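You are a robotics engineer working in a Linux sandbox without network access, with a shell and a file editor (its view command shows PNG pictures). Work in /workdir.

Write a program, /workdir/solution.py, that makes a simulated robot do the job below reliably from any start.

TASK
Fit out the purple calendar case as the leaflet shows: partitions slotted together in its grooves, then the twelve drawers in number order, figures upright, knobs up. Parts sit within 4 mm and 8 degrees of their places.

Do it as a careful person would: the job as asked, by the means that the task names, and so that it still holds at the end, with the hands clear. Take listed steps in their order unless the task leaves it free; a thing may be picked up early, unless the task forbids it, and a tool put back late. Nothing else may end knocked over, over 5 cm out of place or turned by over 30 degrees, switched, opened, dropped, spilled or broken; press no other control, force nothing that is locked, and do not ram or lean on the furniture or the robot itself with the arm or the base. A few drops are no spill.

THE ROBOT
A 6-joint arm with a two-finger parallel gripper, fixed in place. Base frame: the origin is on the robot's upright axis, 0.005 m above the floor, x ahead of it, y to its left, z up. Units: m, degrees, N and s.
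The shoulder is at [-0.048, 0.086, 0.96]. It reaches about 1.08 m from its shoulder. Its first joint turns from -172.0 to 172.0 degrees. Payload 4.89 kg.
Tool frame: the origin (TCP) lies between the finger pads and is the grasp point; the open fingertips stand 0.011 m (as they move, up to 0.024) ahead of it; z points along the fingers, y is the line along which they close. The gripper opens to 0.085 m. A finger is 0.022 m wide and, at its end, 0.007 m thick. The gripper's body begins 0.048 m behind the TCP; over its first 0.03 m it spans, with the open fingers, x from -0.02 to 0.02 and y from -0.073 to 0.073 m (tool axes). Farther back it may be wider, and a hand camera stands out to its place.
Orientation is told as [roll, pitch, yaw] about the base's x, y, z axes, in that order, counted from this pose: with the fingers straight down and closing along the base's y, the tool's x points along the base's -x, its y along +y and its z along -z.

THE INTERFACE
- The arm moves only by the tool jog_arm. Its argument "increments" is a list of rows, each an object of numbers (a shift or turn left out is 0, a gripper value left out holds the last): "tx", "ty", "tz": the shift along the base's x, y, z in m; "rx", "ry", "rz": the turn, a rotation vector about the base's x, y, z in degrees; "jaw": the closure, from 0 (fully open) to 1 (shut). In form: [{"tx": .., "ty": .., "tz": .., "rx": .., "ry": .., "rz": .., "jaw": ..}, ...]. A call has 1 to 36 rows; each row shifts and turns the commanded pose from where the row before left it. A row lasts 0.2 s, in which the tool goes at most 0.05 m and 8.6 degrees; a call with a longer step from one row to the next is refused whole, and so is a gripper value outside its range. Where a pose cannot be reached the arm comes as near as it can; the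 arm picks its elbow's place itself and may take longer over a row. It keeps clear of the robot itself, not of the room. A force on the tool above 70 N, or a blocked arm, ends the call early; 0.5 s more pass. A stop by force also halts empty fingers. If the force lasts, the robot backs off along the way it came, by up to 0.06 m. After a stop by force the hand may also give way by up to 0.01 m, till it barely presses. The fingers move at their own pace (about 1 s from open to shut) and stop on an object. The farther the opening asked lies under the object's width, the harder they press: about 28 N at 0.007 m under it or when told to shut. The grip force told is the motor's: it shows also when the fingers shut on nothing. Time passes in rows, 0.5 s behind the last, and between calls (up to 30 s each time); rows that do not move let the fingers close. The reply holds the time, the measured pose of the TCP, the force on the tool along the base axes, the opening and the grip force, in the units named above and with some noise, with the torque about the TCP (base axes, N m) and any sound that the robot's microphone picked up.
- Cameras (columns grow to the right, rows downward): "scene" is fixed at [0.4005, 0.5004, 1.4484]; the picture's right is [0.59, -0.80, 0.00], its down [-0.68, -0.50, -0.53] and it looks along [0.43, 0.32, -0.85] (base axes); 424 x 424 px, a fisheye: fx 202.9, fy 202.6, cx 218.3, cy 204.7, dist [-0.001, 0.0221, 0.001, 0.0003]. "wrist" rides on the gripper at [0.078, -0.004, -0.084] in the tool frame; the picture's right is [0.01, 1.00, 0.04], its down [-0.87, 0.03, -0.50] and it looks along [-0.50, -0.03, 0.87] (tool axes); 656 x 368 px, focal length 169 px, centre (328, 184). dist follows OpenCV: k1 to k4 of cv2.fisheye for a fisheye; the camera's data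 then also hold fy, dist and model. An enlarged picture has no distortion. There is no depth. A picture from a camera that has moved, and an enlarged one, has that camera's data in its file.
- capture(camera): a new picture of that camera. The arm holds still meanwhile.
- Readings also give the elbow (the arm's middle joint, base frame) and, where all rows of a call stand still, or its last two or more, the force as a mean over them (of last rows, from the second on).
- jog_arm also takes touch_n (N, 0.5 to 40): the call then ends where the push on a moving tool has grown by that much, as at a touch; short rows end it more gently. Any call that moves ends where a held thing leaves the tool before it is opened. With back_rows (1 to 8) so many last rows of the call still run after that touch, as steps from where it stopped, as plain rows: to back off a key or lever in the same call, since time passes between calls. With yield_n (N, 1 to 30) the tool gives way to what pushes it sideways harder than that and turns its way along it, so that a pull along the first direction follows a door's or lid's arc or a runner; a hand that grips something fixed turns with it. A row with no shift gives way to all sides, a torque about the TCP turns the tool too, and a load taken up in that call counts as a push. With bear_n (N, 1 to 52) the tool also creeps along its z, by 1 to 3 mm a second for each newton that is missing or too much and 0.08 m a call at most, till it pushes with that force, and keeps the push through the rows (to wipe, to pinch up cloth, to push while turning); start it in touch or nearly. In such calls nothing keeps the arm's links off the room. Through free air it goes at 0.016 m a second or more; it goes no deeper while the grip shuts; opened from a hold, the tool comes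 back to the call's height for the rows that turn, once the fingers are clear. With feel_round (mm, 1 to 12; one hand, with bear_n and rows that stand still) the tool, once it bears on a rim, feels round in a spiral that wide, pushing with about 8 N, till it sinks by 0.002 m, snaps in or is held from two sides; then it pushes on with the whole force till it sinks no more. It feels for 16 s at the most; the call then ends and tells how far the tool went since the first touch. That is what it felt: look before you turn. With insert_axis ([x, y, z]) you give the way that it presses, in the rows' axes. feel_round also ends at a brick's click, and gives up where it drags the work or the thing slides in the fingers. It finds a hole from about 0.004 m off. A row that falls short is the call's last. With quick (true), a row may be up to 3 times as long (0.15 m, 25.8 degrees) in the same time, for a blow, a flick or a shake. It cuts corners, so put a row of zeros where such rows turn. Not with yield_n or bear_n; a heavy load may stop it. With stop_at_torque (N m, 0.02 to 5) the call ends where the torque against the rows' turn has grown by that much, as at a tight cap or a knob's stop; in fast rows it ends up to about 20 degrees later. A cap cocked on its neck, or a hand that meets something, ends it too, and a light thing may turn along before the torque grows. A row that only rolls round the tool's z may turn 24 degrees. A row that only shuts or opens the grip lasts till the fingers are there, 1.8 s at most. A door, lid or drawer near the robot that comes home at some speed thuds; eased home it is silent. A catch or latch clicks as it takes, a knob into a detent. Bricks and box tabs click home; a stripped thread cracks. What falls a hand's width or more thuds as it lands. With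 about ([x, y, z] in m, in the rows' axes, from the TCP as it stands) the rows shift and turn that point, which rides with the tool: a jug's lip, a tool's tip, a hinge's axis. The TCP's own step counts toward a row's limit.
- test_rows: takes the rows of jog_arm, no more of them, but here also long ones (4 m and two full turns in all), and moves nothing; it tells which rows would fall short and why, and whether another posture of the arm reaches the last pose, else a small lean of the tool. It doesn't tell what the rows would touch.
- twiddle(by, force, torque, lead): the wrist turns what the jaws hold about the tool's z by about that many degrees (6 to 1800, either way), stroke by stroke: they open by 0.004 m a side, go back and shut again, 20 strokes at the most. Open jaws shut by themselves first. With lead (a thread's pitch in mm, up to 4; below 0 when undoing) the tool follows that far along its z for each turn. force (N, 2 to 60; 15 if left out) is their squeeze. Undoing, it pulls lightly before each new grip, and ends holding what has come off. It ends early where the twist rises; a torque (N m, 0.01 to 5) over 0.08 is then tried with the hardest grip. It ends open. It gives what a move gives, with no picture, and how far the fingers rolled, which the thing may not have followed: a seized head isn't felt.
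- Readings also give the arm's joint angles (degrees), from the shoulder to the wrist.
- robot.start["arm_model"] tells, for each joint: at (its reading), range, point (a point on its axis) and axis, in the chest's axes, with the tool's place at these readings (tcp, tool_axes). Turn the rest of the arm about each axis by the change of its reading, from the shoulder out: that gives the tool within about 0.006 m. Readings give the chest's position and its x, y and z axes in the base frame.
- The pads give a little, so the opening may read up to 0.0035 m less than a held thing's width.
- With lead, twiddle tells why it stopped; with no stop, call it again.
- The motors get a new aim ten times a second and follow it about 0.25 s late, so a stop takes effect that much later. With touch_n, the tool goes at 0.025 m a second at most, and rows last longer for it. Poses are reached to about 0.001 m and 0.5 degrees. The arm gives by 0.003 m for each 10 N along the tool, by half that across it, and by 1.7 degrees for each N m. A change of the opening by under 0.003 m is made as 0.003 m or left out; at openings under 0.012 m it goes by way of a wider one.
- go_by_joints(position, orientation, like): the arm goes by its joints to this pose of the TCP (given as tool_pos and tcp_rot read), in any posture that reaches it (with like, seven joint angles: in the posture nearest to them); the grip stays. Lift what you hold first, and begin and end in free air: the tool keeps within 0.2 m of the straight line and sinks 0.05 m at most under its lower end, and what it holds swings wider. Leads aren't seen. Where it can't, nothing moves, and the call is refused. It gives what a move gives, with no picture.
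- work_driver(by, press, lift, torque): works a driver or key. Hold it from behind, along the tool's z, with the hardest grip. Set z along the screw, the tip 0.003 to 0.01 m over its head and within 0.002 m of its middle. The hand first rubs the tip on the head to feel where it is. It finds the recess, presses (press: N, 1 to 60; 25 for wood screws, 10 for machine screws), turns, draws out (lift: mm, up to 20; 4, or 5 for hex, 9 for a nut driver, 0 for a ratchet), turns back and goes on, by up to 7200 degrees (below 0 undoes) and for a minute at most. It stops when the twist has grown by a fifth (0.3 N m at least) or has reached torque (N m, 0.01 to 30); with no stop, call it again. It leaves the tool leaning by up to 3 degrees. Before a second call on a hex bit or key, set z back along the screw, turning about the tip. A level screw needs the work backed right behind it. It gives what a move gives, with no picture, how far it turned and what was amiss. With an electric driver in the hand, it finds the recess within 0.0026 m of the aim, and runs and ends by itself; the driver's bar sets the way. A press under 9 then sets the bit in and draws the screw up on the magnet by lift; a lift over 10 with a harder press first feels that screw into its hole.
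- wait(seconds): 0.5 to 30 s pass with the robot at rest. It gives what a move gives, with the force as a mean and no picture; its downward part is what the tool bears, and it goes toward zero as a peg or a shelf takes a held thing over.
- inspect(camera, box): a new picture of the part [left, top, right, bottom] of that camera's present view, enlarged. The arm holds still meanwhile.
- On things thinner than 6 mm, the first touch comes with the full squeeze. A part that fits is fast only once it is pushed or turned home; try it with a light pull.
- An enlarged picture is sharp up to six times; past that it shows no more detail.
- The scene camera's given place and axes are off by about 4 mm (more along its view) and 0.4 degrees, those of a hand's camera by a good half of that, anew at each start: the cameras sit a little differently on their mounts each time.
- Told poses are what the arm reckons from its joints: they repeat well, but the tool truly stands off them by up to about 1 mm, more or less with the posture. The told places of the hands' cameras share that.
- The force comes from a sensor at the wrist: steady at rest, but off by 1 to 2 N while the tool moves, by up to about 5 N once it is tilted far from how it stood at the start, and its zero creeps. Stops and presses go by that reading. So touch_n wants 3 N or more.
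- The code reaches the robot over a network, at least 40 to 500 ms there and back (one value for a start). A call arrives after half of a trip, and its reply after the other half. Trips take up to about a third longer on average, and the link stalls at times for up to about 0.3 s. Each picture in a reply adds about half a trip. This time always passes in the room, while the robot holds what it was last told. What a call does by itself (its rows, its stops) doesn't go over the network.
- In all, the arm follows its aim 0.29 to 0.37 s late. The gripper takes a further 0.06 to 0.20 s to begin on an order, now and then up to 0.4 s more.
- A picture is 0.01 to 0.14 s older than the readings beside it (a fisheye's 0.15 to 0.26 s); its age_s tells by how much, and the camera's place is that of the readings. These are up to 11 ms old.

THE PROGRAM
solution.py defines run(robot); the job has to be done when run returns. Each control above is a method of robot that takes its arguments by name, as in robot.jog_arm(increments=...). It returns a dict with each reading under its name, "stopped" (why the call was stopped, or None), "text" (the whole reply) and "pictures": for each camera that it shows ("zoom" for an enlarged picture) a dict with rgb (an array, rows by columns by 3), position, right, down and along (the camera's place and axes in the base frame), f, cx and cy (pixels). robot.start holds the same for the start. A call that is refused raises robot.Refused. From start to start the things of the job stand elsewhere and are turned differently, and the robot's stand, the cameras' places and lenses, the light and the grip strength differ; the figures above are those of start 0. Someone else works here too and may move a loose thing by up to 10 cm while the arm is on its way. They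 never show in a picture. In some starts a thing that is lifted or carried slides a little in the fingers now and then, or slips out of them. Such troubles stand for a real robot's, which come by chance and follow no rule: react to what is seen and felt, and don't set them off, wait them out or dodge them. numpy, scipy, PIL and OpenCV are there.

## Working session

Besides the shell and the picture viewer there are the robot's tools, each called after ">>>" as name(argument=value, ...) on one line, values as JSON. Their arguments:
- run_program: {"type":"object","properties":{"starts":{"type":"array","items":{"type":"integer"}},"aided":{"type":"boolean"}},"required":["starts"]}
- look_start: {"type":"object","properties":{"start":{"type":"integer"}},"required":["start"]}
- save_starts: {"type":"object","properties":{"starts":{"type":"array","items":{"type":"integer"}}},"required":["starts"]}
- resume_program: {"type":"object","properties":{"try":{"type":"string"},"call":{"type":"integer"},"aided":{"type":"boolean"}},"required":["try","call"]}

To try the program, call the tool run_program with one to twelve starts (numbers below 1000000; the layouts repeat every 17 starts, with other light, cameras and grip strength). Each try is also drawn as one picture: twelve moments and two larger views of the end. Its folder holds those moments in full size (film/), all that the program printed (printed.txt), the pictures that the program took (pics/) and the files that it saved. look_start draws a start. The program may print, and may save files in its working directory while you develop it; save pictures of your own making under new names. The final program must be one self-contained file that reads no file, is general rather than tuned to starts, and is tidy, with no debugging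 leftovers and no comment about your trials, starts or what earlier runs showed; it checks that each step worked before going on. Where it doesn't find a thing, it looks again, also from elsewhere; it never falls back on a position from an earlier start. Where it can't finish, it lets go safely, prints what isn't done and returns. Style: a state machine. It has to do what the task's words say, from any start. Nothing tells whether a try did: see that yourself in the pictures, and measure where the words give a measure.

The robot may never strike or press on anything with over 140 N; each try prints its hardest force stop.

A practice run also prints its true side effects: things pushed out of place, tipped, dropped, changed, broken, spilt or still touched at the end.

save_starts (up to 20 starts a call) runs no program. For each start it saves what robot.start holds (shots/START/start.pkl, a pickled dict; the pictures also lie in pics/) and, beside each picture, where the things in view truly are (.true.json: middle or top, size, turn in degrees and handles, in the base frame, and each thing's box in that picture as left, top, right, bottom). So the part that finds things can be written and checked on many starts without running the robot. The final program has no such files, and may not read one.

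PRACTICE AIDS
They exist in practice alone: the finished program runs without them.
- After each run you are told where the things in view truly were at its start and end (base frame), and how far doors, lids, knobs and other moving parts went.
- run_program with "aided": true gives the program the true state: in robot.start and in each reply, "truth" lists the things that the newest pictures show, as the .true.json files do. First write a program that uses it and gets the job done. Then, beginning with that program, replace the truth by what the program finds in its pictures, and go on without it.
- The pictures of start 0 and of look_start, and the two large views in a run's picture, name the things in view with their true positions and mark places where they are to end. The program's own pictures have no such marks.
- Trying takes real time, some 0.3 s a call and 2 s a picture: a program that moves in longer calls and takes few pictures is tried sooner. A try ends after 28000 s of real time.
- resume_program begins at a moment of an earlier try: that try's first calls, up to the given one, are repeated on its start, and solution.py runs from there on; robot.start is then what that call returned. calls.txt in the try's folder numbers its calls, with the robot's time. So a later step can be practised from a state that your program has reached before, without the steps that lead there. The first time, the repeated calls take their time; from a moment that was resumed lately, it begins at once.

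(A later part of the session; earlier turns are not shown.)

```bash
cd /workdir && cat src/80_job*
```

```text
# ---------------------------------------------------------------- the state machine

State = Enum("State", "FIND_CASE MEASURE_CASE FIND_FRONT SURVEY CHOOSE SEARCH APPROACH TAKE DRAW DRAG SET_DOWN "
                      "REGRIP CARRY INSERT CHECK INSPECT RECOVER GIVE_UP WITHDRAW END")

# Where the camera is pointed to look over the work top: so far ahead, and so far left of a line.
SURVEY = [(0.62, 0), (0.62, -0.24), (0.88, -0.24), (0.62, -0.48), (0.88, -0.48), (0.88, 0), (0.85, 0.28), (0.6, 0.28)]

# Where the camera stands to see one place from all sides, and the hand's yaw there.
ALL_SIDES = [((-0.06, 0.03, 0.26), 0), ((-0.03, -0.13, 0.23), 70), ((0.04, 0, 0.27), 0), ((-0.03, 0.13, 0.23), -70),
             ((-0.15, 0, 0.22), 0)]


class Job:
    """Each state is a method that returns the next one, or raises Trouble."""

    def __init__(self, robot):
        self.robot = robot
        self.arm = Arm(robot)
        self.eye = Eye(robot, self.arm)
        self.steps = Counter()      # by part
        self.setbacks = Counter()   # by part, and by part and state
        self.failed = None          # the state in which the last trouble came
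        self.sighting = None        # roughly where the case is
        self.table = None
        self.part = None            # the part being worked on
        self.purpose = None         # the state that it is taken for
        self.doubted = None         # the pose at which it last wasn't seen from the hand
        self.plan = None
        self.hold = None            # its pose in the tool frame, while it is held
        self.motion = None          # how the stand is to be drawn by it
        self.drawn = np.eye(4)      # how the stand has been drawn so far

    def run(self):
        state = State.FIND_CASE
        while state is not State.END:
            self.steps[self.part] += 1
            if self.steps[self.part] > 120 and state is not State.WITHDRAW:
                state = State.GIVE_UP
            try:
                state = getattr(self, state.name.lower())()
            except (Trouble, self.robot.Refused) as trouble:
                print(f"{state.name}: {trouble}")
                state = self.after_trouble(state)
        left = [part.name for part in self.table.parts if not part.done] if self.table else ["the whole job"]
        print("Not done: " + ", ".join(left) if left else "The case is fitted out.")

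    def after_trouble(self, state):
        if state in (State.GIVE_UP, State.WITHDRAW):
            return State(state.value + 1)
        self.failed = state
        self.setbacks.update([self.part, (self.part, state)])
        patience = 3 if state is State.SEARCH else 10
        return State.RECOVER if self.setbacks[self.part, state] < patience else State.GIVE_UP

    # ------------------------------------------------------------ looking

    def elsewhere(self, state, by, again=0):
        """A level shift that differs after each setback in this state."""
        again += self.setbacks[self.part, state]
        return turn("z", 130 * again)[:, 0] * by * min(again, 1)

    def look_at(self, point, radius, offset, yaw=0.0):
        """A picture of a place; for a wide one the fingers are opened out of the way.

        The elbow stands out to the right, so the camera goes no farther that way than parts were seen."""
        place = point + offset
        place[1] = max(place[1], min(0.0, self.table.known_ground[:, 1].min() + 0.04) if self.table else 0.0)
        self.travel(self.eye.facing(point, place, yaw))
        if radius > 0.14 and self.hold is None and self.arm.gap < FULL_GAP - 0.005:
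            self.arm.set_gap(FULL_GAP)
        return self.eye.look(point + radius * np.array([turn("z", a)[0] for a in range(0, 360, 30)]))

    def look_round(self, start):
        """Pictures of the whole work top."""
        for x, y in SURVEY:
            point = start + (x, y, 0)
            yield self.look_at(point, 0.2, ((0.55 - point[0]) / 3, 0, 0.34))

    def look_at_wall(self, case):
        """A picture of the wall that is the front of a case at this pose."""
        out, yaw = -case[:3, 1], np.clip(wrap(heading(case) + 90), -80, 80)
        offset = 0.17 * out + 0.24 * UP + self.elsewhere(State.FIND_FRONT, 0.05)
        return self.look_at(case[:3, 3] + 0.04 * out, 0.14, offset, yaw)

    def look_at_partitions(self, poses):
        """Takes in the partitions that stand near these poses, looking again from elsewhere while one is missed."""
        table, views = self.table, []
        for again in range(3):
            middle = np.mean([pose[:2, 3] for pose in poses if distance(pose, poses[0]) < 0.22], axis=0)
            centre = np.r_[middle, table.z + 0.03] + self.elsewhere(State.SEARCH, 0.04, again)
            across = turn("z", heading(poses[0]))[:, 1]
            across *= np.sign(across @ self.arm.inward(centre))
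            views += [self.look_at(centre, 0.19, across * aside + UP * height)
                      for aside, height in ((-0.06, 0.3), (0.05, 0.3), (0.16, 0.26))]
            poses = table.note_partitions(views, centre) or poses
            if table.partitions_known():
                break

    def follow_case(self):
        """Brings the case's pose up to date from where the hand is. Returns whether it was still there."""
        table, view = self.table, self.eye.look(self.table.rim)
        if self.hold is not None:
            view.hide(apply(view.tool @ self.hold, self.part.corners))
        fit, _ = fit_case(view, table.case, table.unit, 0.003)
        if fit.quality > 0.7:
            table.case = fit.pose
        return fit.quality > 0.7

    def find_case_again(self):
        table = self.table
        for offset in ((-0.03, 0, 0.36), (-0.1, 0.08, 0.34), (-0.1, -0.08, 0.34)):
            fit, _ = sight_case(self.look_at(table.case[:3, 3], 0.25, offset), table.case[:3, 3], 0.28, [table.unit])
            if fit.quality > 0.5:
                yaw = heading(table.case) + wrap(heading(fit.pose) - heading(table.case), 180)
                table.case = flat(*fit.pose[:3, 3], yaw)
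                self.follow_case()
                return
        raise Trouble("the case isn't where it was")

    def follow_hold(self):
        """Brings the part's pose in the hand up to date."""
        view = self.eye.look(apply(self.arm.pose @ self.hold, self.part.corners))
        fit = self.part.refit_held(view, view.tool @ inverse(self.plan.grip.tool))
        if fit.quality > 0.6:
            self.hold = inverse(view.tool) @ fit.pose

    # ------------------------------------------------------------ moving and holding

    def travel(self, goal):
        """Goes up, across and down, so that the hand and what it holds pass over the case and the parts."""
        start, z = self.arm.aim, goal[2, 3]
        if self.table:
            points = hand_points(round(self.arm.gap, 2))
            if self.hold is not None:
                points = np.vstack([points, apply(self.hold, self.part.corners)])
            lowest = min((points @ T[2, :3]).min() for T in [start] + self.arm.way(start, goal))
            z = self.table.overhead(self.part if self.hold is not None else None) - lowest
        self.arm.move(*(at_height(T, max(z, T[2, 3])) for T in (start, goal)), goal)

    def line_up(self, with_case):
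        """Brings the part over its target and looks at both, the hand askew so that their edges aren't mixed up."""
        arm, table, part = self.arm, self.table, self.part
        place = inverse(self.plan.case) @ self.plan.target
        height = max(0.04, table.overhead(part) - apply(self.plan.target, part.corners)[:, 2].min())
        arm.move(raised(arm.aim, 0.02), step=0.012)
        for _ in range(5):
            tool = raised(self.plan.target, height) @ inverse(self.hold)
            self.travel(tool @ flat(0, 0, 0, np.copysign(20, -arm.posture(tool).last) * self.plan.grip.firm))
            self.make_sure_of_hold()
            if with_case:
                if not self.follow_case():
                    self.find_case_again()
                self.plan = self.plan._replace(target=table.case @ place, case=table.case)
            if self.plan.grip.firm:
                self.follow_hold()
            if distance(arm.pose, raised(self.plan.target, height) @ inverse(self.hold)) < 0.004:
                return
        raise Trouble(f"{part.name} doesn't come in line with its place")

    def holding(self):
        return abs(self.arm.gap - self.plan.grip.width) < min(0.004, 0.6 * self.plan.grip.width)

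    def make_sure_of_hold(self):
        if not self.holding():
            raise Trouble(f"{self.part.name} isn't between the fingers")

    def note_grip(self, tool):
        """Takes in where on the part the fingers have shut."""
        self.hold = inverse(tool)
        self.plan = self.plan._replace(grip=self.plan.grip._replace(tool=tool))
        self.make_sure_of_hold()

    def let_go(self):
        self.part.put(self.arm.pose @ self.hold)
        self.hold = None
        self.arm.set_gap(max(self.plan.grip.gap - 0.004, self.arm.gap + 0.004))
        self.arm.move(backed_off(self.arm.aim), raised(backed_off(self.arm.aim), 0.03), step=0.02)

    def put_back(self):
        origin = self.part.pose @ inverse(self.hold)
        self.travel(raised(frame(origin[:3, 3], self.arm.aim[:3, :3]) if self.plan.grip.scoop else origin, 0.06))
        self.arm.probe(raised(self.arm.aim, -0.062))
        self.let_go()

    def press(self, point, force):
        """Presses on a point in the case with shut fingers. Returns how far above it they were stopped."""
        tool = tips_at(point, hand_axes(yaw_and_tilt(self.arm.aim[:3, :3])[0]))
        self.travel(raised(tool, DEPTH * self.table.unit + 0.012))
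        if self.arm.gap > 0.002:
            self.arm.set_gap(0)
        if not self.arm.probe(raised(tool, 0.005), force):
            self.arm.probe(raised(tool, -0.007), force, step=0.002)
        return self.arm.pose[2, 3] - tool[2, 3]

    def plans(self):
        """What to take the part for, and how: the best first."""
        table, part = self.table, self.part
        if self.motion is not None:
            yield State.DRAW, table.plan(part, part.pose, [self.motion @ part.pose], part.grips, table.in_stand())
        if not is_upright(part.pose) and sum(distance(miss, frame(part.near)) < 0.04 for miss in table.misses) > 1:
            yield State.DRAG, table.plan_drag(part)
        yield State.CARRY, table.plan_seating(part, part.pose)
        yield State.SET_DOWN, table.plan_rest(part, part.pose, part.grips_at(table, part.pose))
        yield State.DRAG, table.plan_push(part) or table.plan_drag(part)
        raise Trouble(f"the hand can't get at {part.name}")

    # ------------------------------------------------------------ states

    def find_case(self):
        z = self.robot.start["chest position"][2] - 0.17
        for view in self.look_round(self.elsewhere(State.FIND_CASE, 0.07) + (0, 0.25, z)):
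            fit, _ = sight_case(view, view.middle(z), 0.38, UNITS)
            if fit.quality > 0.3:
                self.sighting = fit.pose[:3, 3] + self.elsewhere(State.MEASURE_CASE, 0.015)
                return State.MEASURE_CASE
        raise Trouble("the case isn't in view")

    def measure_case(self):
        """Finds the case's height and size from two sides, then all of it and the camera's seat more closely."""
        views = [self.look_at(self.sighting, 0.17, (-0.02, aside, 0.3)) for aside in (-0.05, 0.05)]
        (left, unit), (right, other) = (sight_case(view, self.sighting, 0.2, UNITS) for view in views)
        if min(left.quality, right.quality) < 0.7 or abs(other / unit - 1) > 0.02:
            raise Trouble("the case's rim isn't clear")
        first, baseline = views[0].pose[:3, 3], views[1].pose[:3, 3] - views[0].pose[:3, 3]
        stretch = baseline @ baseline / ((baseline + left.pose[:3, 3] - right.pose[:3, 3]) @ baseline)
        case, unit = flat(*(first + (left.pose[:3, 3] - first) * stretch), heading(left.pose)), unit * stretch
        case = min(case, case @ flat(0, 0, 0, 180), key=lambda T: T[:3, 1] @ self.arm.inward(T[:3, 3]))

        views.append(self.look_at_wall(case))
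        views += [self.look_at(case[:3, 3], 0.13, turn("z", yaw) @ (-back_off, 0, height), yaw)
                  for yaw, back_off, height in ((80, 0.07, 0.2), (0, 0.1, 0.19), (0, 0.0, 0.18), (-80, 0.07, 0.2))]
        fit, unit, correction = measure_case(views, case, unit)
        if fit.quality < 0.85:
            raise Trouble("the pictures of the case don't agree")
        self.eye.correction = correction
        self.table = Table(self.arm, fit.pose, unit)
        return State.FIND_FRONT

    def find_front(self):
        """Of the case's two long walls, the front bears the label and the back is blank."""
        table = self.table
        for side, other in permutations((table.case, table.case @ flat(0, 0, 0, 180))):
            labelled = has_label(self.look_at_wall(side), side, table.unit)
            if labelled is not None:
                table.case = side if labelled else other
                return State.SURVEY
        raise Trouble("the case's label isn't in view")

    def survey(self):
        table, views, sightings = self.table, [], []
        for view in self.look_round(self.elsewhere(State.SURVEY, 0.07) + table.case[:3, 3] * (0, 1, 1)):
            views.append(view)
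            sightings += table.upright_drawers(view)
            table.note_drawers(sightings)
        poses = [pose for pose, _ in table.loose_partitions(views, table.case[:3, 3], 0.7)]
        if poses and not table.partitions_known():
            self.look_at_partitions(poses)
        for part in table.parts:
            part.learn_tint(views)
        missing = [part.name for part in table.parts if part.pose is None]
        if missing and self.setbacks[self.part, State.SURVEY] < 2:
            raise Trouble("not found: " + ", ".join(missing))
        return State.CHOOSE

    def choose(self):
        """The next part of the leaflet; the stand is drawn nearer if need be, and put back by its last partition."""
        table = self.table
        part = next((part for part in table.parts if not part.done), None)
        self.part, self.motion = part, None
        if part is None:
            return State.INSPECT
        if part.pose is None:
            return State.SEARCH
        if table.height_in_seat(part) is not None and self.setbacks[part, State.CHECK] < 2:
            return State.CHECK
        is_last = table.in_stand() == [part] and table.partitions_known()
        if is_last and np.abs(apply(self.drawn, part.near) - part.near).max() > 0.005:
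            self.motion = inverse(self.drawn)
        elif part in table.in_stand() and not table.is_handy(part, part.pose, AWKWARD):
            self.part, self.motion = table.plan_draw(part)
        return State.APPROACH

    def search(self):
        """Looks for the part where it was last, where it was first, then all over the work top.

        The longer it has been worked on in vain, the surer a sighting has to be to end the search early."""
        table, part = self.table, self.part
        self.find_case_again()
        if part in table.in_stand():
            self.look_at_partitions([other.pose for other in table.in_stand()])
            return State.CHOOSE
        part.pose, best = None, Fit(None, LIKELY)
        places = [place[:2] for place in (part.near, part.home) if place is not None]
        for visit, place in enumerate(2 * places + list(np.add(SURVEY, (0, table.case[1, 3])))):
            centre = np.r_[place, table.z + 0.03] + self.elsewhere(State.SEARCH, 0.04, visit)
            views = [self.look_at(centre, 0.14 + part.size[0] / 4, offset, yaw) for offset, yaw in ALL_SIDES]
            best = max(best, table.sight_part(part, views, centre), key=lambda fit: fit.quality)
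            if best.quality > SURE + 0.003 * self.steps[part]:
                break
        if best.pose is None:
            raise Trouble(f"{part.name} isn't in view")
        part.put(best.pose)
        return State.CHOOSE

    def approach(self):
        """Brings the open fingers over the part, and looks whether it is still there."""
        part = self.part
        for _ in range(3):
            self.purpose, self.plan = next((purpose, plan) for purpose, plan in self.plans() if plan)
            too_wide = self.arm.gap > self.plan.grip.gap + 0.003
            if too_wide:
                self.arm.set_gap(self.plan.grip.gap)
            self.travel(raised(backed_off(way_of(self.plan.grip, part.pose)[0]), part.standoff))
            if not too_wide:
                self.arm.set_gap(self.plan.grip.gap)
            fit = part.refit(self.eye.look(apply(part.pose, part.corners)), part.pose)
            before = part.pose
            if fit.quality > (0.7 if is_upright(before) else 0.4):
                part.put(fit.pose)
            elif not self.plan.grip.scoop and (self.doubted is None or distance(self.doubted, before) > 0.003):
                self.doubted = before
                raise Trouble(f"{part.name} isn't where it was")
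            in_reach = self.arm.reaches(*way_of(self.plan.grip, part.pose), spare=0.003)
            if in_reach and distance(before, part.pose) < 0.005:
                return State.DRAG if self.purpose is State.DRAG else State.TAKE
        raise Trouble(f"{part.name} doesn't keep its place")

    def take(self):
        arm, grip = self.arm, self.plan.grip
        way = way_of(grip, self.part.pose)
        ready = backed_off(way[0])
        self.table.misses.append(way[0])
        arm.move(ready)
        arm.settle(ready)
        if arm.probe(arm.aim @ inverse(ready) @ way[0], force=5) and distance(arm.pose, way[0]) > 0.004:
            arm.move(ready, step=0.01)
            raise Trouble(f"the fingers met something at {self.part.name}")
        if grip.feel:
            arm.probe(backed_off(arm.aim, -grip.feel), step=0.001)
        if grip.scoop:
            arm.move(*way[1:], step=0.003)
        arm.set_gap(0)
        # The fingers set the part square between them; the rest of the hand's error stays in the hold.
        error = inverse(arm.pose) @ way[-1]
        self.note_grip(grip.tool @ nudge(-np.r_[error[:3, 3], spin_of(error[:3, :3])] * (1, 0, 1, 0, 1, 0)))
        self.table.misses.pop()
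        return self.purpose

    def draw(self):
        table, before = self.table, self.arm.pose
        riders = table.in_stand() or [self.part]
        stopped = self.arm.probe(self.motion @ self.arm.aim, force=10, step=0.004)
        motion = self.arm.pose @ inverse(before) if stopped else self.motion
        self.drawn = motion @ self.drawn
        table.stand = [(motion @ pose, box) for pose, box in table.stand]
        for part in riders:
            part.put(motion @ part.pose)
        self.let_go()
        self.look_at_partitions([part.pose for part in riders])
        if stopped:
            raise Trouble("the stand met something")
        return State.CHOOSE

    def drag(self):
        """Shifts the part with shut fingers, pushing at its edge or bearing on it."""
        arm, part, grip = self.arm, self.part, self.plan.grip
        start, shift = part.pose @ grip.tool, frame(self.plan.target[:3, 3] - part.pose[:3, 3])
        arm.move(backed_off(start))
        touched = arm.probe(start) or arm.probe(raised(start, -grip.feel), step=0.002)
        if touched and grip.feel:
            arm.follow([shift @ arm.aim], 0.0015, bear_n=4)
        elif touched or grip.feel or arm.probe(shift @ arm.aim, force=6, step=0.003):
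            self.table.misses.append(start)
        arm.move(raised(arm.aim, 0.04), step=0.01)
        part.put(self.plan.target)
        return State.SEARCH

    def set_down(self):
        """Puts the part on a rest from which it can be taken in a better way."""
        arm, on_rim = self.arm, isinstance(self.part, Partition)
        self.line_up(on_rim)
        tool = self.plan.target @ inverse(self.hold)
        arm.move(at_height(tool, arm.aim[2, 3]))
        arm.probe(raised(tool, -0.001), step=0.003)
        self.make_sure_of_hold()
        if distance(arm.pose, tool) > 0.022:
            self.table.misses.append(self.plan.target @ self.plan.grip.tool)
            raise Trouble(f"{self.part.name} met something")
        if on_rim and is_upright(self.plan.target):
            return State.REGRIP
        self.part.lain.append(self.plan.target)
        self.let_go()
        return State.SEARCH

    def regrip(self):
        """Lets a partition settle on the rim between loose fingers, takes it anew and sees where it ends."""
        arm, table, part, rest = self.arm, self.table, self.part, self.plan.target
        part.put(rest)
        plan = table.plan(part, rest, table.seats(part), [part.overlooking_grip(self.plan.grip, self.eye)])
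        if plan is None:
            self.let_go()
            return State.SEARCH
        arm.set_gap(part.size[1] + 0.005)
        arm.move(rest @ plan.grip.tool, step=0.005)
        arm.set_gap(0)
        self.purpose, self.plan = State.CARRY, plan
        self.note_grip(plan.grip.tool)
        lifted = raised(arm.aim, 0.025)
        arm.move(lifted, frame(lifted[:3, 0] * (0.035, 0.035, 0)) @ lifted, step=0.012)
        slide = part.slide_seen(self.eye, arm.pose @ self.hold)
        self.note_grip(frame((-slide, 0, 0)) @ plan.grip.tool)
        if abs(slide) > 0.004:
            self.purpose, self.plan = State.SET_DOWN, self.plan._replace(target=rest)
        return self.purpose

    def carry(self):
        self.line_up(True)
        return State.INSERT

    def insert(self):
        arm, depth = self.arm, self.part.size[2]
        aside = self.elsewhere(State.INSERT, 0.0008) * (self.setbacks[self.part, State.INSERT] > 1)
        home = self.plan.target @ frame(aside) @ inverse(self.hold)
        mouth = raised(home, depth + 0.004)
        arm.move(at_height(home, arm.aim[2, 3]))
        if not arm.probe(mouth):
            arm.settle(mouth)
            arm.probe(raised(arm.aim, -depth - 0.005))
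        for force in (6, 10):
            if self.holding() and 0.003 < arm.pose[2, 3] - home[2, 3] < depth - 0.002:
                arm.probe(at_height(arm.aim, home[2, 3]), force, step=0.003)
        self.make_sure_of_hold()
        if arm.pose[2, 3] - home[2, 3] > self.part.shortfall:
            raise Trouble(f"{self.part.name} caught on an edge")
        self.let_go()
        return State.CHECK

    def check(self):
        """A partition is pressed home and felt to be flush; a drawer is seen in its cell, and pressed if in doubt."""
        table, part = self.table, self.part
        doubt = self.setbacks[part] or (table.height_in_seat(part) or 1) > 0.002
        if not self.follow_case():
            self.find_case_again()
        seat = table.seats(part)[0]
        part.put(seat)
        if isinstance(part, Drawer):
            view = self.look_at(seat[:3, 3], 0.05, self.elsewhere(State.CHECK, 0.04) + 0.19 * UP)
            if not part.shows_figure(view, seat):
                raise Trouble(f"{part.name} isn't seen in its cell")
        if isinstance(part, Partition) or doubt:
            for force in (5, 15):
                proud = np.array([self.press(point, force) for point in apply(seat, part.pressing_points)])
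                if proud.max() < 0.001:
                    break
            if np.abs(proud).max() > 0.003:
                raise Trouble(f"{part.name} doesn't sit home")
        part.done = True
        return State.CHOOSE

    def inspect(self):
        table = self.table
        self.find_case_again()
        halves = apply(table.case, np.outer((-1, 1), (PITCH * table.unit, 0, 0)))
        views = [self.look_at(half, 0.1, self.elsewhere(State.INSPECT, 0.03) + 0.3 * UP) for half in halves]
        for drawer in table.drawers:
            drawer.done = any(drawer.shows_figure(view, table.seats(drawer)[0]) for view in views)
        if not all(drawer.done for drawer in table.drawers):
            raise Trouble("not every drawer is seen in its cell")
        return State.WITHDRAW

    def recover(self):
        """Goes on with a part that is still held, levelling a partition that has caught; else looks for it."""
        arm, part = self.arm, self.part
        if self.failed in (State.FIND_CASE, State.MEASURE_CASE, State.FIND_FRONT):
            return State.FIND_CASE
        if part is None:
            return State.SURVEY if self.failed is State.SURVEY else State.CHOOSE
        if self.hold is None:
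            return State.SEARCH
        if self.failed is State.TAKE or self.purpose is State.DRAW:
            self.let_go()
        elif self.holding() and self.failed is State.INSERT and isinstance(part, Drawer):
            if self.setbacks[part, State.INSERT] % 2:
                return State.CARRY
            self.table.misses.append(self.plan.target @ self.plan.grip.tool)
            self.put_back()
        elif self.holding():
            if self.failed in (State.SET_DOWN, State.INSERT):
                grip = self.plan.grip._replace(scoop=())
                rest = self.table.plan_rest(part, raised(arm.pose @ self.hold, 0.02), [grip])
                self.purpose, self.plan = (State.SET_DOWN, rest) if rest else (self.purpose, self.plan)
            return self.purpose
        elif arm.gap > 0.001:
            self.put_back()
        else:
            here = apply(arm.pose @ self.hold, part.centre)
            part.near = here + np.clip((part.near - here) / 2, -0.035, 0.035)
            part.pose, self.hold = None, None
            arm.move(raised(arm.aim, 0.05))
        return State.SEARCH

    def give_up(self):
        if self.hold is not None and self.arm.gap > 0.001:
            self.put_back()
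        return State.WITHDRAW

    def withdraw(self):
        if self.hold is not None:
            self.let_go()
        self.arm.move(raised(self.arm.aim, 0.1))
        return State.END


def run(robot):
    Job(robot).run()
```

```bash
cd /workdir && cat src/60_parts.py
```

```text
# ---------------------------------------------------------------- the parts

# A way to take a part, in the part's frame: the tool's pose once it holds the part, the opening to come
# with, the width that the fingers should then find, how unsafe it is, whether the part can be seated by
# it, the poses that the open fingers go through if they have to lift an edge before they shut, and how
# much farther they go to feel for what the part lies on.
Grip = namedtuple("Grip", "tool gap width cost firm scoop feel", defaults=(False, (), 0.0))


def tips_at(point, axes, gap=0.0):
    return frame(point, axes) @ frame((0, 0, -tip_length(gap)))


def way_of(grip, pose):
    """The poses that the open fingers go through to take a part at this pose."""
    return pose @ np.array(grip.scoop or [grip.tool])


def backed_off(tool, by=0.025):
    return tool @ frame((0, 0, -by))


def is_upright(pose):
    return lean(pose) < 0.5


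def turned_about(point, axes):
    return frame(point, axes) @ frame(-np.asarray(point))


def tint(colours):
    shade = np.log(colours + 5)
    return shade - shade.mean(-1, keepdims=True)


class Part:
    """A part's frame lies in the middle of its top. Its seats are given in the case's frame.

    Each kind tells from how high it is looked at before it is taken (standoff), how much room it wants on a
    rest (elbow_room), from what lean it may go straight to its seat (greatest_lean), and how far short of
    that seat the hand may stop without the part having caught (shortfall)."""

    def __init__(self, name, size, outline, seats, unit):
        self.name, self.seats, self.unit = name, seats, unit
        self.size = np.array([*size, DEPTH]) * unit
        self.centre = -UP * self.size / 2
        self.outline = scaled(outline, unit)
        self.boxes = [box_corners(-self.size / 2, self.size / 2) + self.centre]
        self.skin, self.normals = box_skin(self.size / 2)
        self.pose = None        # None while it is lost
        self.home = None        # where it was first seen
        self.near = None        # where to look for it
        self.lain = []          # the rests on which it has been laid
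        self.tint = None
        self.done = False

    @property
    def corners(self):
        return np.vstack(self.boxes)

    def put(self, pose):
        self.pose, self.near = self.at_rest(pose), apply(pose, self.centre)
        self.home = self.near if self.home is None else self.home

    def colours(self, views, pose):
        """For each view, the colours on the faces that the part would turn to it at this pose."""
        for view in views:
            colours, shown = view.colours(apply(pose, self.skin))
            yield colours[shown & ((view.seen_from(pose, self.skin) * self.normals).sum(1) > 0.25)]

    def tints(self, views, pose):
        return tint(np.vstack(list(self.colours(views, pose))))

    def grips_at(self, table, pose):
        return self.grips

    def learn_tint(self, views):
        tints = [] if self.pose is None else self.tints(views, self.pose)
        self.tint = np.median(tints, axis=0) if len(tints) else None

    def recognise(self, views, guess):
        """Fits the part's box, turns it the way that its marks show, and tells how like the part it looks."""
        outline = box_outline(self.size / 2, np.int32(self.size / 0.004 + 1))
        fit = fit_pose(views, outline, guess, [0.004] * 3 + [4] * 3, [0.003, 0.002, 0.001])
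        tints = self.tints(views, fit.pose)
        if fit.quality < 0.6 or len(tints) < 50:
            return Fit(fit.pose, 0.0)
        alike = np.abs(tints - (np.median(tints, axis=0) if self.tint is None else self.tint)).max(1) < 0.1
        poses = [fit.pose @ turned_about(self.centre, axes) for axes in self.symmetries]
        pose = max(poses, key=lambda T: self.marks(views, T) + 0.05 * T[2, 2])
        in_sight = np.mean([view.shows(view.project(apply(pose, self.skin))) for view in views])
        quality = (fit.quality * contrast(views, outline, fit.pose) * alike.mean() * min(1, in_sight / 0.7)
                   + self.marks(views, pose) / 3)
        return Fit(fit_pose(views, self.outline, pose, [0.002] * 3 + [2] * 3, [0.002, 0.001]).pose, quality)


class Partition(Part):
    standoff = 0.045
    elbow_room = -0.001
    greatest_lean = 1
    shortfall = 0.009
    symmetries = np.eye(3), turn("x", 180)

    def __init__(self, length, offset, unit):
        seat = flat(0, offset * unit, 0, 0) if length == LONG else flat(offset * unit, 0, 0, 90)
        super().__init__("a long partition" if length == LONG else "a short partition", (length, BOARD),
                         partition_outline(length), [seat, seat @ flat(0, 0, 0, 180)], unit)
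        self.length = length
        self.pressing_points = np.outer((-1, 1), ((length - PITCH) / 2 * unit, 0, 0))
        self.grips = [*self.face_grips(), *self.scooping_grips(), *self.edge_grips()]

    def face_grips(self):
        """By its faces, from the top edge; best near the middle, beside the slot."""
        for yaw, tilt in product((0, 180), range(-25, 41, 5)):
            axes = hand_axes(yaw, (0, tilt))
            best = 0.015 * np.sign(axes[0, 0]) * (self.length == LONG)
            for x, depth in product(either_way(self.size[0] / 2 - 0.01, 0.015), (0.018, 0.01)):
                firm = depth > 0.015 and abs(x - best) < (0.001 if self.length == LONG else 0.035)
                if firm or tilt % 20 == 0:
                    cost = max(0, -0.2 * tilt) + 400 * abs(x - best) + 25 * (depth < 0.015)
                    yield Grip(tips_at((x, 0, -depth), axes), 0.022 if firm else 0.016, self.size[1], cost, firm)

    def scooping_grips(self):
        """The same for a board that leans or lies: one finger goes under the top edge and raises it."""
        gap = 0.028
        for x, yaw, tilt, side, rise in product(either_way(0.03, 0.015), (0, 180), (-20, 0, 20), (-1, 1), (20, 33, 45)):
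            tool, scoop = tips_at((x, 0, -0.018), hand_axes(yaw, (0, tilt))), []
            for roll, short in (-6, 0.005), (rise / 3, 0.003), (rise - 12, -0.001):
                top = turned_about(2 * self.centre, turn("x", side * roll))[:3, 3]
                beneath = frame((0, side * (self.size[1] - gap) / 2, short))
                scoop.append(frame(top, turn("x", side * rise)) @ beneath @ tool)
            yield Grip(tool, gap, self.size[1], 15 + (rise / 16) ** 4 + 400 * abs(x) + abs(tilt) / 2, False, scoop)

    def edge_grips(self):
        """Across its height, for a board that lies."""
        places = either_way(self.size[0] / 2 - 0.02, 0.012)
        for x, yaw, side, tilt in product(places, (0, 180), (-90, 90), (-20, 0, 20)):
            tips = x, 0, 0.011 * np.sin(np.radians(abs(tilt))) - 0.001
            tool = frame(self.centre, turn("x", side)) @ tips_at(tips, hand_axes(yaw, (0, tilt)), self.size[2])
            yield Grip(tool, self.size[2] + 0.011, self.size[2], 300 * abs(x) + abs(tilt), feel=0.0045)

    def lies_well(self, table, pose, margin=0.0):
        """Whether it lies with room under its top edge, and is borne at its foot even if it is pushed that way."""
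        room = list(product(either_way(0.014, 0.002), (-0.005, 0.005), 0.004 + either_way(0.014, 0.002)))
        along, beside, foot = either_way(self.size[0] / 2 - 0.004 - margin, 0.002), 0.012 + margin, -self.size[2]
        rows = [(along[side * along > beside], foot - past) for side in (-1, 1) for past in (0, 0.015 + 2 * margin)]
        rows.append((along[np.abs(along) < 0.03], foot / 2 + 0.002))
        beneath = (apply(pose, np.outer(x, (1, 0, 0)) + z * UP) - 0.004 * UP for x, z in rows)
        borne = all(table.touching(points, self, 0).any() for points in beneath)
        return borne and table.clearance(apply(pose, room), [self]) > margin

    def grips_at(self, table, pose):
        can_scoop = lean(pose) < 75 or self.lies_well(table, pose)
        return [grip for grip in self.grips if can_scoop or not grip.scoop]

    def rests(self, table):
        """Places on the case's rim to take it anew from: standing across a corner, else lying with its top free."""
        upright, lying = [], []
        for signs, yaw, back in product(box_corners((-1, -1), (1, 1)), (30, 45, 60), (0, 180)):
            middle = (CASE_HALF - CASE_WALL - PITCH * turn("z", yaw)[:2, 0]) * signs * self.unit
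            upright.append(table.case @ flat(*middle, self.size[2], back - yaw * signs.prod()))
        ground = np.array(list(product(either_way(1, 0.025), repeat=2))) * CASE_HALF * self.unit
        for yaw, aside in product(range(0, 360, 15), either_way(0.06, 0.01)):
            x, y = (ground @ turn("z", yaw)[:2, :2]).T
            for out in [y[np.abs(x - aside) < 0.018].max() + 0.0135] + [0.03, 0.06] * int(yaw % 90 == aside == 0):
                pose = table.case @ flat(0, 0, self.size[1] / 2, yaw) @ frame((aside, out, 0), turn("x", -90))
                if self.lies_well(table, pose, 0.002):
                    lying += [pose, pose @ flat(0, 0, 0, 180)]
        return upright, lying

    def marks(self, views, pose):
        """How well its slots show, as dark strips on a face that is otherwise even."""
        top, faces = (-4 if self.length == LONG else 20 - DEPTH), ((0, 1, 0), (0, -1, 0))
        sides = [edge((x + side, 0, top), (x + side, 0, top - 16), 8, faces, (side, 0, 0))
                 for x in slots_of(self.length) for side in (-0.6 * BOARD, 0.6 * BOARD)]
        shades = [np.log(colours + 5).mean(1) for colours in self.colours(views, pose) if len(colours)]
        uneven = np.concatenate([np.abs(shade - np.median(shade)) > 0.15 for shade in shades])
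        return 1.5 * contrast(views, scaled(np.vstack(sides), self.unit), pose) - uneven.mean()

    def at_rest(self, pose):
        """A board that only leans a little in its slot is taken as upright over its foot; one nearly flat, as flat."""
        if abs(pose[2, 1]) > 0.998 and abs(pose[2, 0]) < 0.02:
            return turned_about(apply(pose, self.centre), spin(swing(pose[:3, 1], UP * pose[2, 1]))) @ pose
        if lean(pose) > 8 or abs(pose[2, 0]) > 0.025:
            return pose
        return flat(*apply(pose, 1.4 * self.centre)[:2], pose[2, 3], heading(pose))

    def refit(self, view, pose):
        """Seen edge on, the top shows the board's place along and across it, and its heading."""
        if not is_upright(pose):
            return fit_pose([view], self.outline, pose, [0.0003] * 3 + [0.2] * 3, [0.002, 0.001])
        top = self.outline[self.outline[:, 2] == 0]
        pose = best_pose([view], top, pose, 2.0, y=either_way(0.008, 0.0004), rz=either_way(4, 0.4))
        ends = top[top[:, 3] == 0]
        slid = best_pose([view], ends, pose, 2.0, x=either_way(0.006, 0.0003))
        if contrast([view], ends, slid, 2.0) > 0.4:
            pose = slid
        return fit_pose([view], top, pose, [0.002, 0.001, 0.0003, 0.01, 0.01, 1], [0.001, 0.0005])

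    def refit_held(self, view, pose):
        top = self.outline[self.outline[:, 2] == 0]
        top[:, 6:9] = 0
        return fit_pose([view], top, pose, [1e-6, 0.001, 1e-6, 0.001, 0.001, 1], [0.001, 0.0005])

    def overlooking_grip(self, like, eye):
        """A firm grip, the same way round as this one, with which the board ends just past the camera."""
        side = np.sign(like.tool[0, 0])
        x = side * (self.size[0] / 2 - eye.mount[0, 3] - 0.004)
        return Grip(tips_at((x, 0, -0.018), hand_axes(90 + 90 * side)), 0.022, self.size[1], 0, True)

    def slide_seen(self, eye, pose):
        """How far along its length the held board is off this pose, by where its top's colour ends for good."""
        side = np.sign(pose[:3, 0] @ eye.arm.pose[:3, 0])
        beyond = np.arange(-0.04, 0.025, 0.0001)
        line = apply(pose, np.outer(side * (self.size[0] / 2 + beyond), (1, 0, 0)))
        colours, shown = eye.look(line).colours(line)
        shade = np.pad(cv2.GaussianBlur(np.log(colours[shown] + 12), (1, 7), 0), ((50, 50), (0, 0)), "edge")
        change = np.min([np.linalg.norm(np.roll(shade, -after, 0) - np.roll(shade, before, 0), axis=1)[50:-50]
                         for before, after in ((6, 6), (6, 50), (50, 6))], axis=0)
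        if change.max() < 0.1:
            return side * beyond[shown][-1]
        first = np.argmax(change > max(0.1, change.max() / 4))
        return side * beyond[shown][first + change[first:first + 14].argmax()]


class Drawer(Part):
    standoff = 0.02
    elbow_room = 0.008
    greatest_lean = 70
    shortfall = 0.03
    symmetries = Rotation.create_group("O").as_matrix()

    def __init__(self, number, unit):
        row, column = divmod(number - 1, 4)
        seat = frame(np.array([column - 1.5, 1 - row, 0]) * PITCH * unit)
        super().__init__(f"drawer {number}", (DRAWER, DRAWER), drawer_outline(), [seat], unit)
        self.number = number
        self.knob = np.array([0, KNOB_AT, 0.6 * KNOB_HEIGHT]) * unit
        self.pressing_points = np.array([[0, KNOB_AT, KNOB_HEIGHT]]) * unit
        self.boxes.append(box_corners((-KNOB_RADIUS, KNOB_AT - KNOB_RADIUS, 0),
                                      (KNOB_RADIUS, KNOB_AT + KNOB_RADIUS, KNOB_HEIGHT)) * unit)
        self.grips = [*self.knob_grips(), *self.body_grips()]

    def knob_grips(self):
        """By its knob, from any side."""
        tilts = -90, -75, -60, -50, -40, -30, -20, -10, 0, 15, 30, 40, 50, 75, 90
        for yaw, tilt in product(range(0, 360, 15), tilts):
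            tool = tips_at((0, self.knob[1], 0.002 + 0.011 * np.sin(np.radians(abs(tilt)))), hand_axes(yaw, (0, tilt)))
            if box_distance(apply(tool, hand_points(0.034)), np.eye(4), self.boxes[0]) > 0:
                yield Grip(tool, 0.034, 2 * KNOB_RADIUS * self.unit, abs(tilt) / 10, -30 <= tilt <= 15)

    def body_grips(self):
        """Across its body, clear of the knob."""
        for axis, around, yaw in product(range(3), range(0, 360, 15), (0, 180)):
            closing = np.eye(3)[axis]
            axes = spin(closing * around) @ spin(swing(np.eye(3)[1], closing)) @ hand_axes(yaw)
            tool = tips_at(self.centre - 0.007 * axes[:, 2], axes, self.size[axis])
            if axis != 2 or axes[1, 2] > 0.4:
                yield Grip(tool, self.size[axis] + 0.016, self.size[axis], (30, 50, 40)[axis])

    def rests(self, table):
        """Places to take it anew from, where drawers have stood: upright, else on a side."""
        places = [flat(*drawer.home[:2], table.z, yaw) for drawer in table.drawers if drawer.home is not None
                  for yaw in range(0, 360, 30)]
        lying = [place @ frame(UP * self.size[0] / 2, turn("zx", (roll, 90))) @ frame(-self.centre)
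                 for place in places[::2] for roll in range(0, 360, 90)]
        return [raised(place, self.size[2]) for place in places], lying

    def marks(self, views, pose):
        """How well its knob and its figure show; below zero where they are missed."""
        gold = [0.0]
        for view in views:
            sight = self.knob + np.outer(np.arange(0, 0.06, 0.002), view.seen_from(pose, self.knob))
            colours, shown = view.colours(apply(pose, self.knob + box_corners([-0.002] * 3, [0.002] * 3)))
            if shown.all() and box_distance(sight, np.eye(4), self.boxes[0]) > 0.001:
                gold.append(np.clip(np.median(-1.5 * tint(colours)[:, 2]) - 0.6, -0.2, 0.4))
        if max(gold) == 0:
            return sum(gold) / len(views)
        number, likeness = max((read_figure(view, pose, self.unit) for view in views), key=lambda read: read[1])
        return max(gold) + np.mean(gold) + (likeness > 0.65) * (0.5 if number == self.number else 0.0)

    def shows_figure(self, view, pose):
        number, likeness = read_figure(view, pose, self.unit)
        return number == self.number and likeness > 0.55

    def at_rest(self, pose):
        return pose if lean(pose) > 2 else flat(*pose[:3, 3], heading(pose))

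    def refit(self, view, pose):
        if not is_upright(pose):
            return fit_pose([view], self.outline, pose, [0.001] * 3 + [0.5] * 3, [0.002, 0.001, 0.0005])
        shifts = either_way(0.008, 0.001)
        pose = best_pose([view], self.outline, pose, 3.0, x=shifts, y=shifts, rz=either_way(6, 2))
        return fit_pose([view], self.outline, pose, [0.005, 0.005, 0.002, 0.01, 0.01, 3], [0.002, 0.002, 0.001, 0.0005])

    def refit_held(self, view, pose):
        """Its knob can only slide along the pads, tip between them and spin."""
        knob = flat(*self.knob, heading(inverse(pose) @ view.tool))
        outline = moved(inverse(knob), self.outline)
        guesses = [best_pose([view], outline, pose @ knob, 1.5, x=either_way(0.003, 0.0005), z=[z],
                             ry=either_way(10, 1), rz=either_way(3, 1.5)) for z in np.arange(0, -0.01, -0.0015)]
        fit = max((fit_pose([view], outline, guess, [0.002, 0.0003, 0.001, 0.5, 2, 2], [0.0008, 0.0005])
                   for guess in [pose @ knob, *guesses]), key=lambda f: f.quality - 15 * distance(f.pose, pose @ knob))
        return Fit(fit.pose @ inverse(knob), fit.quality)
```

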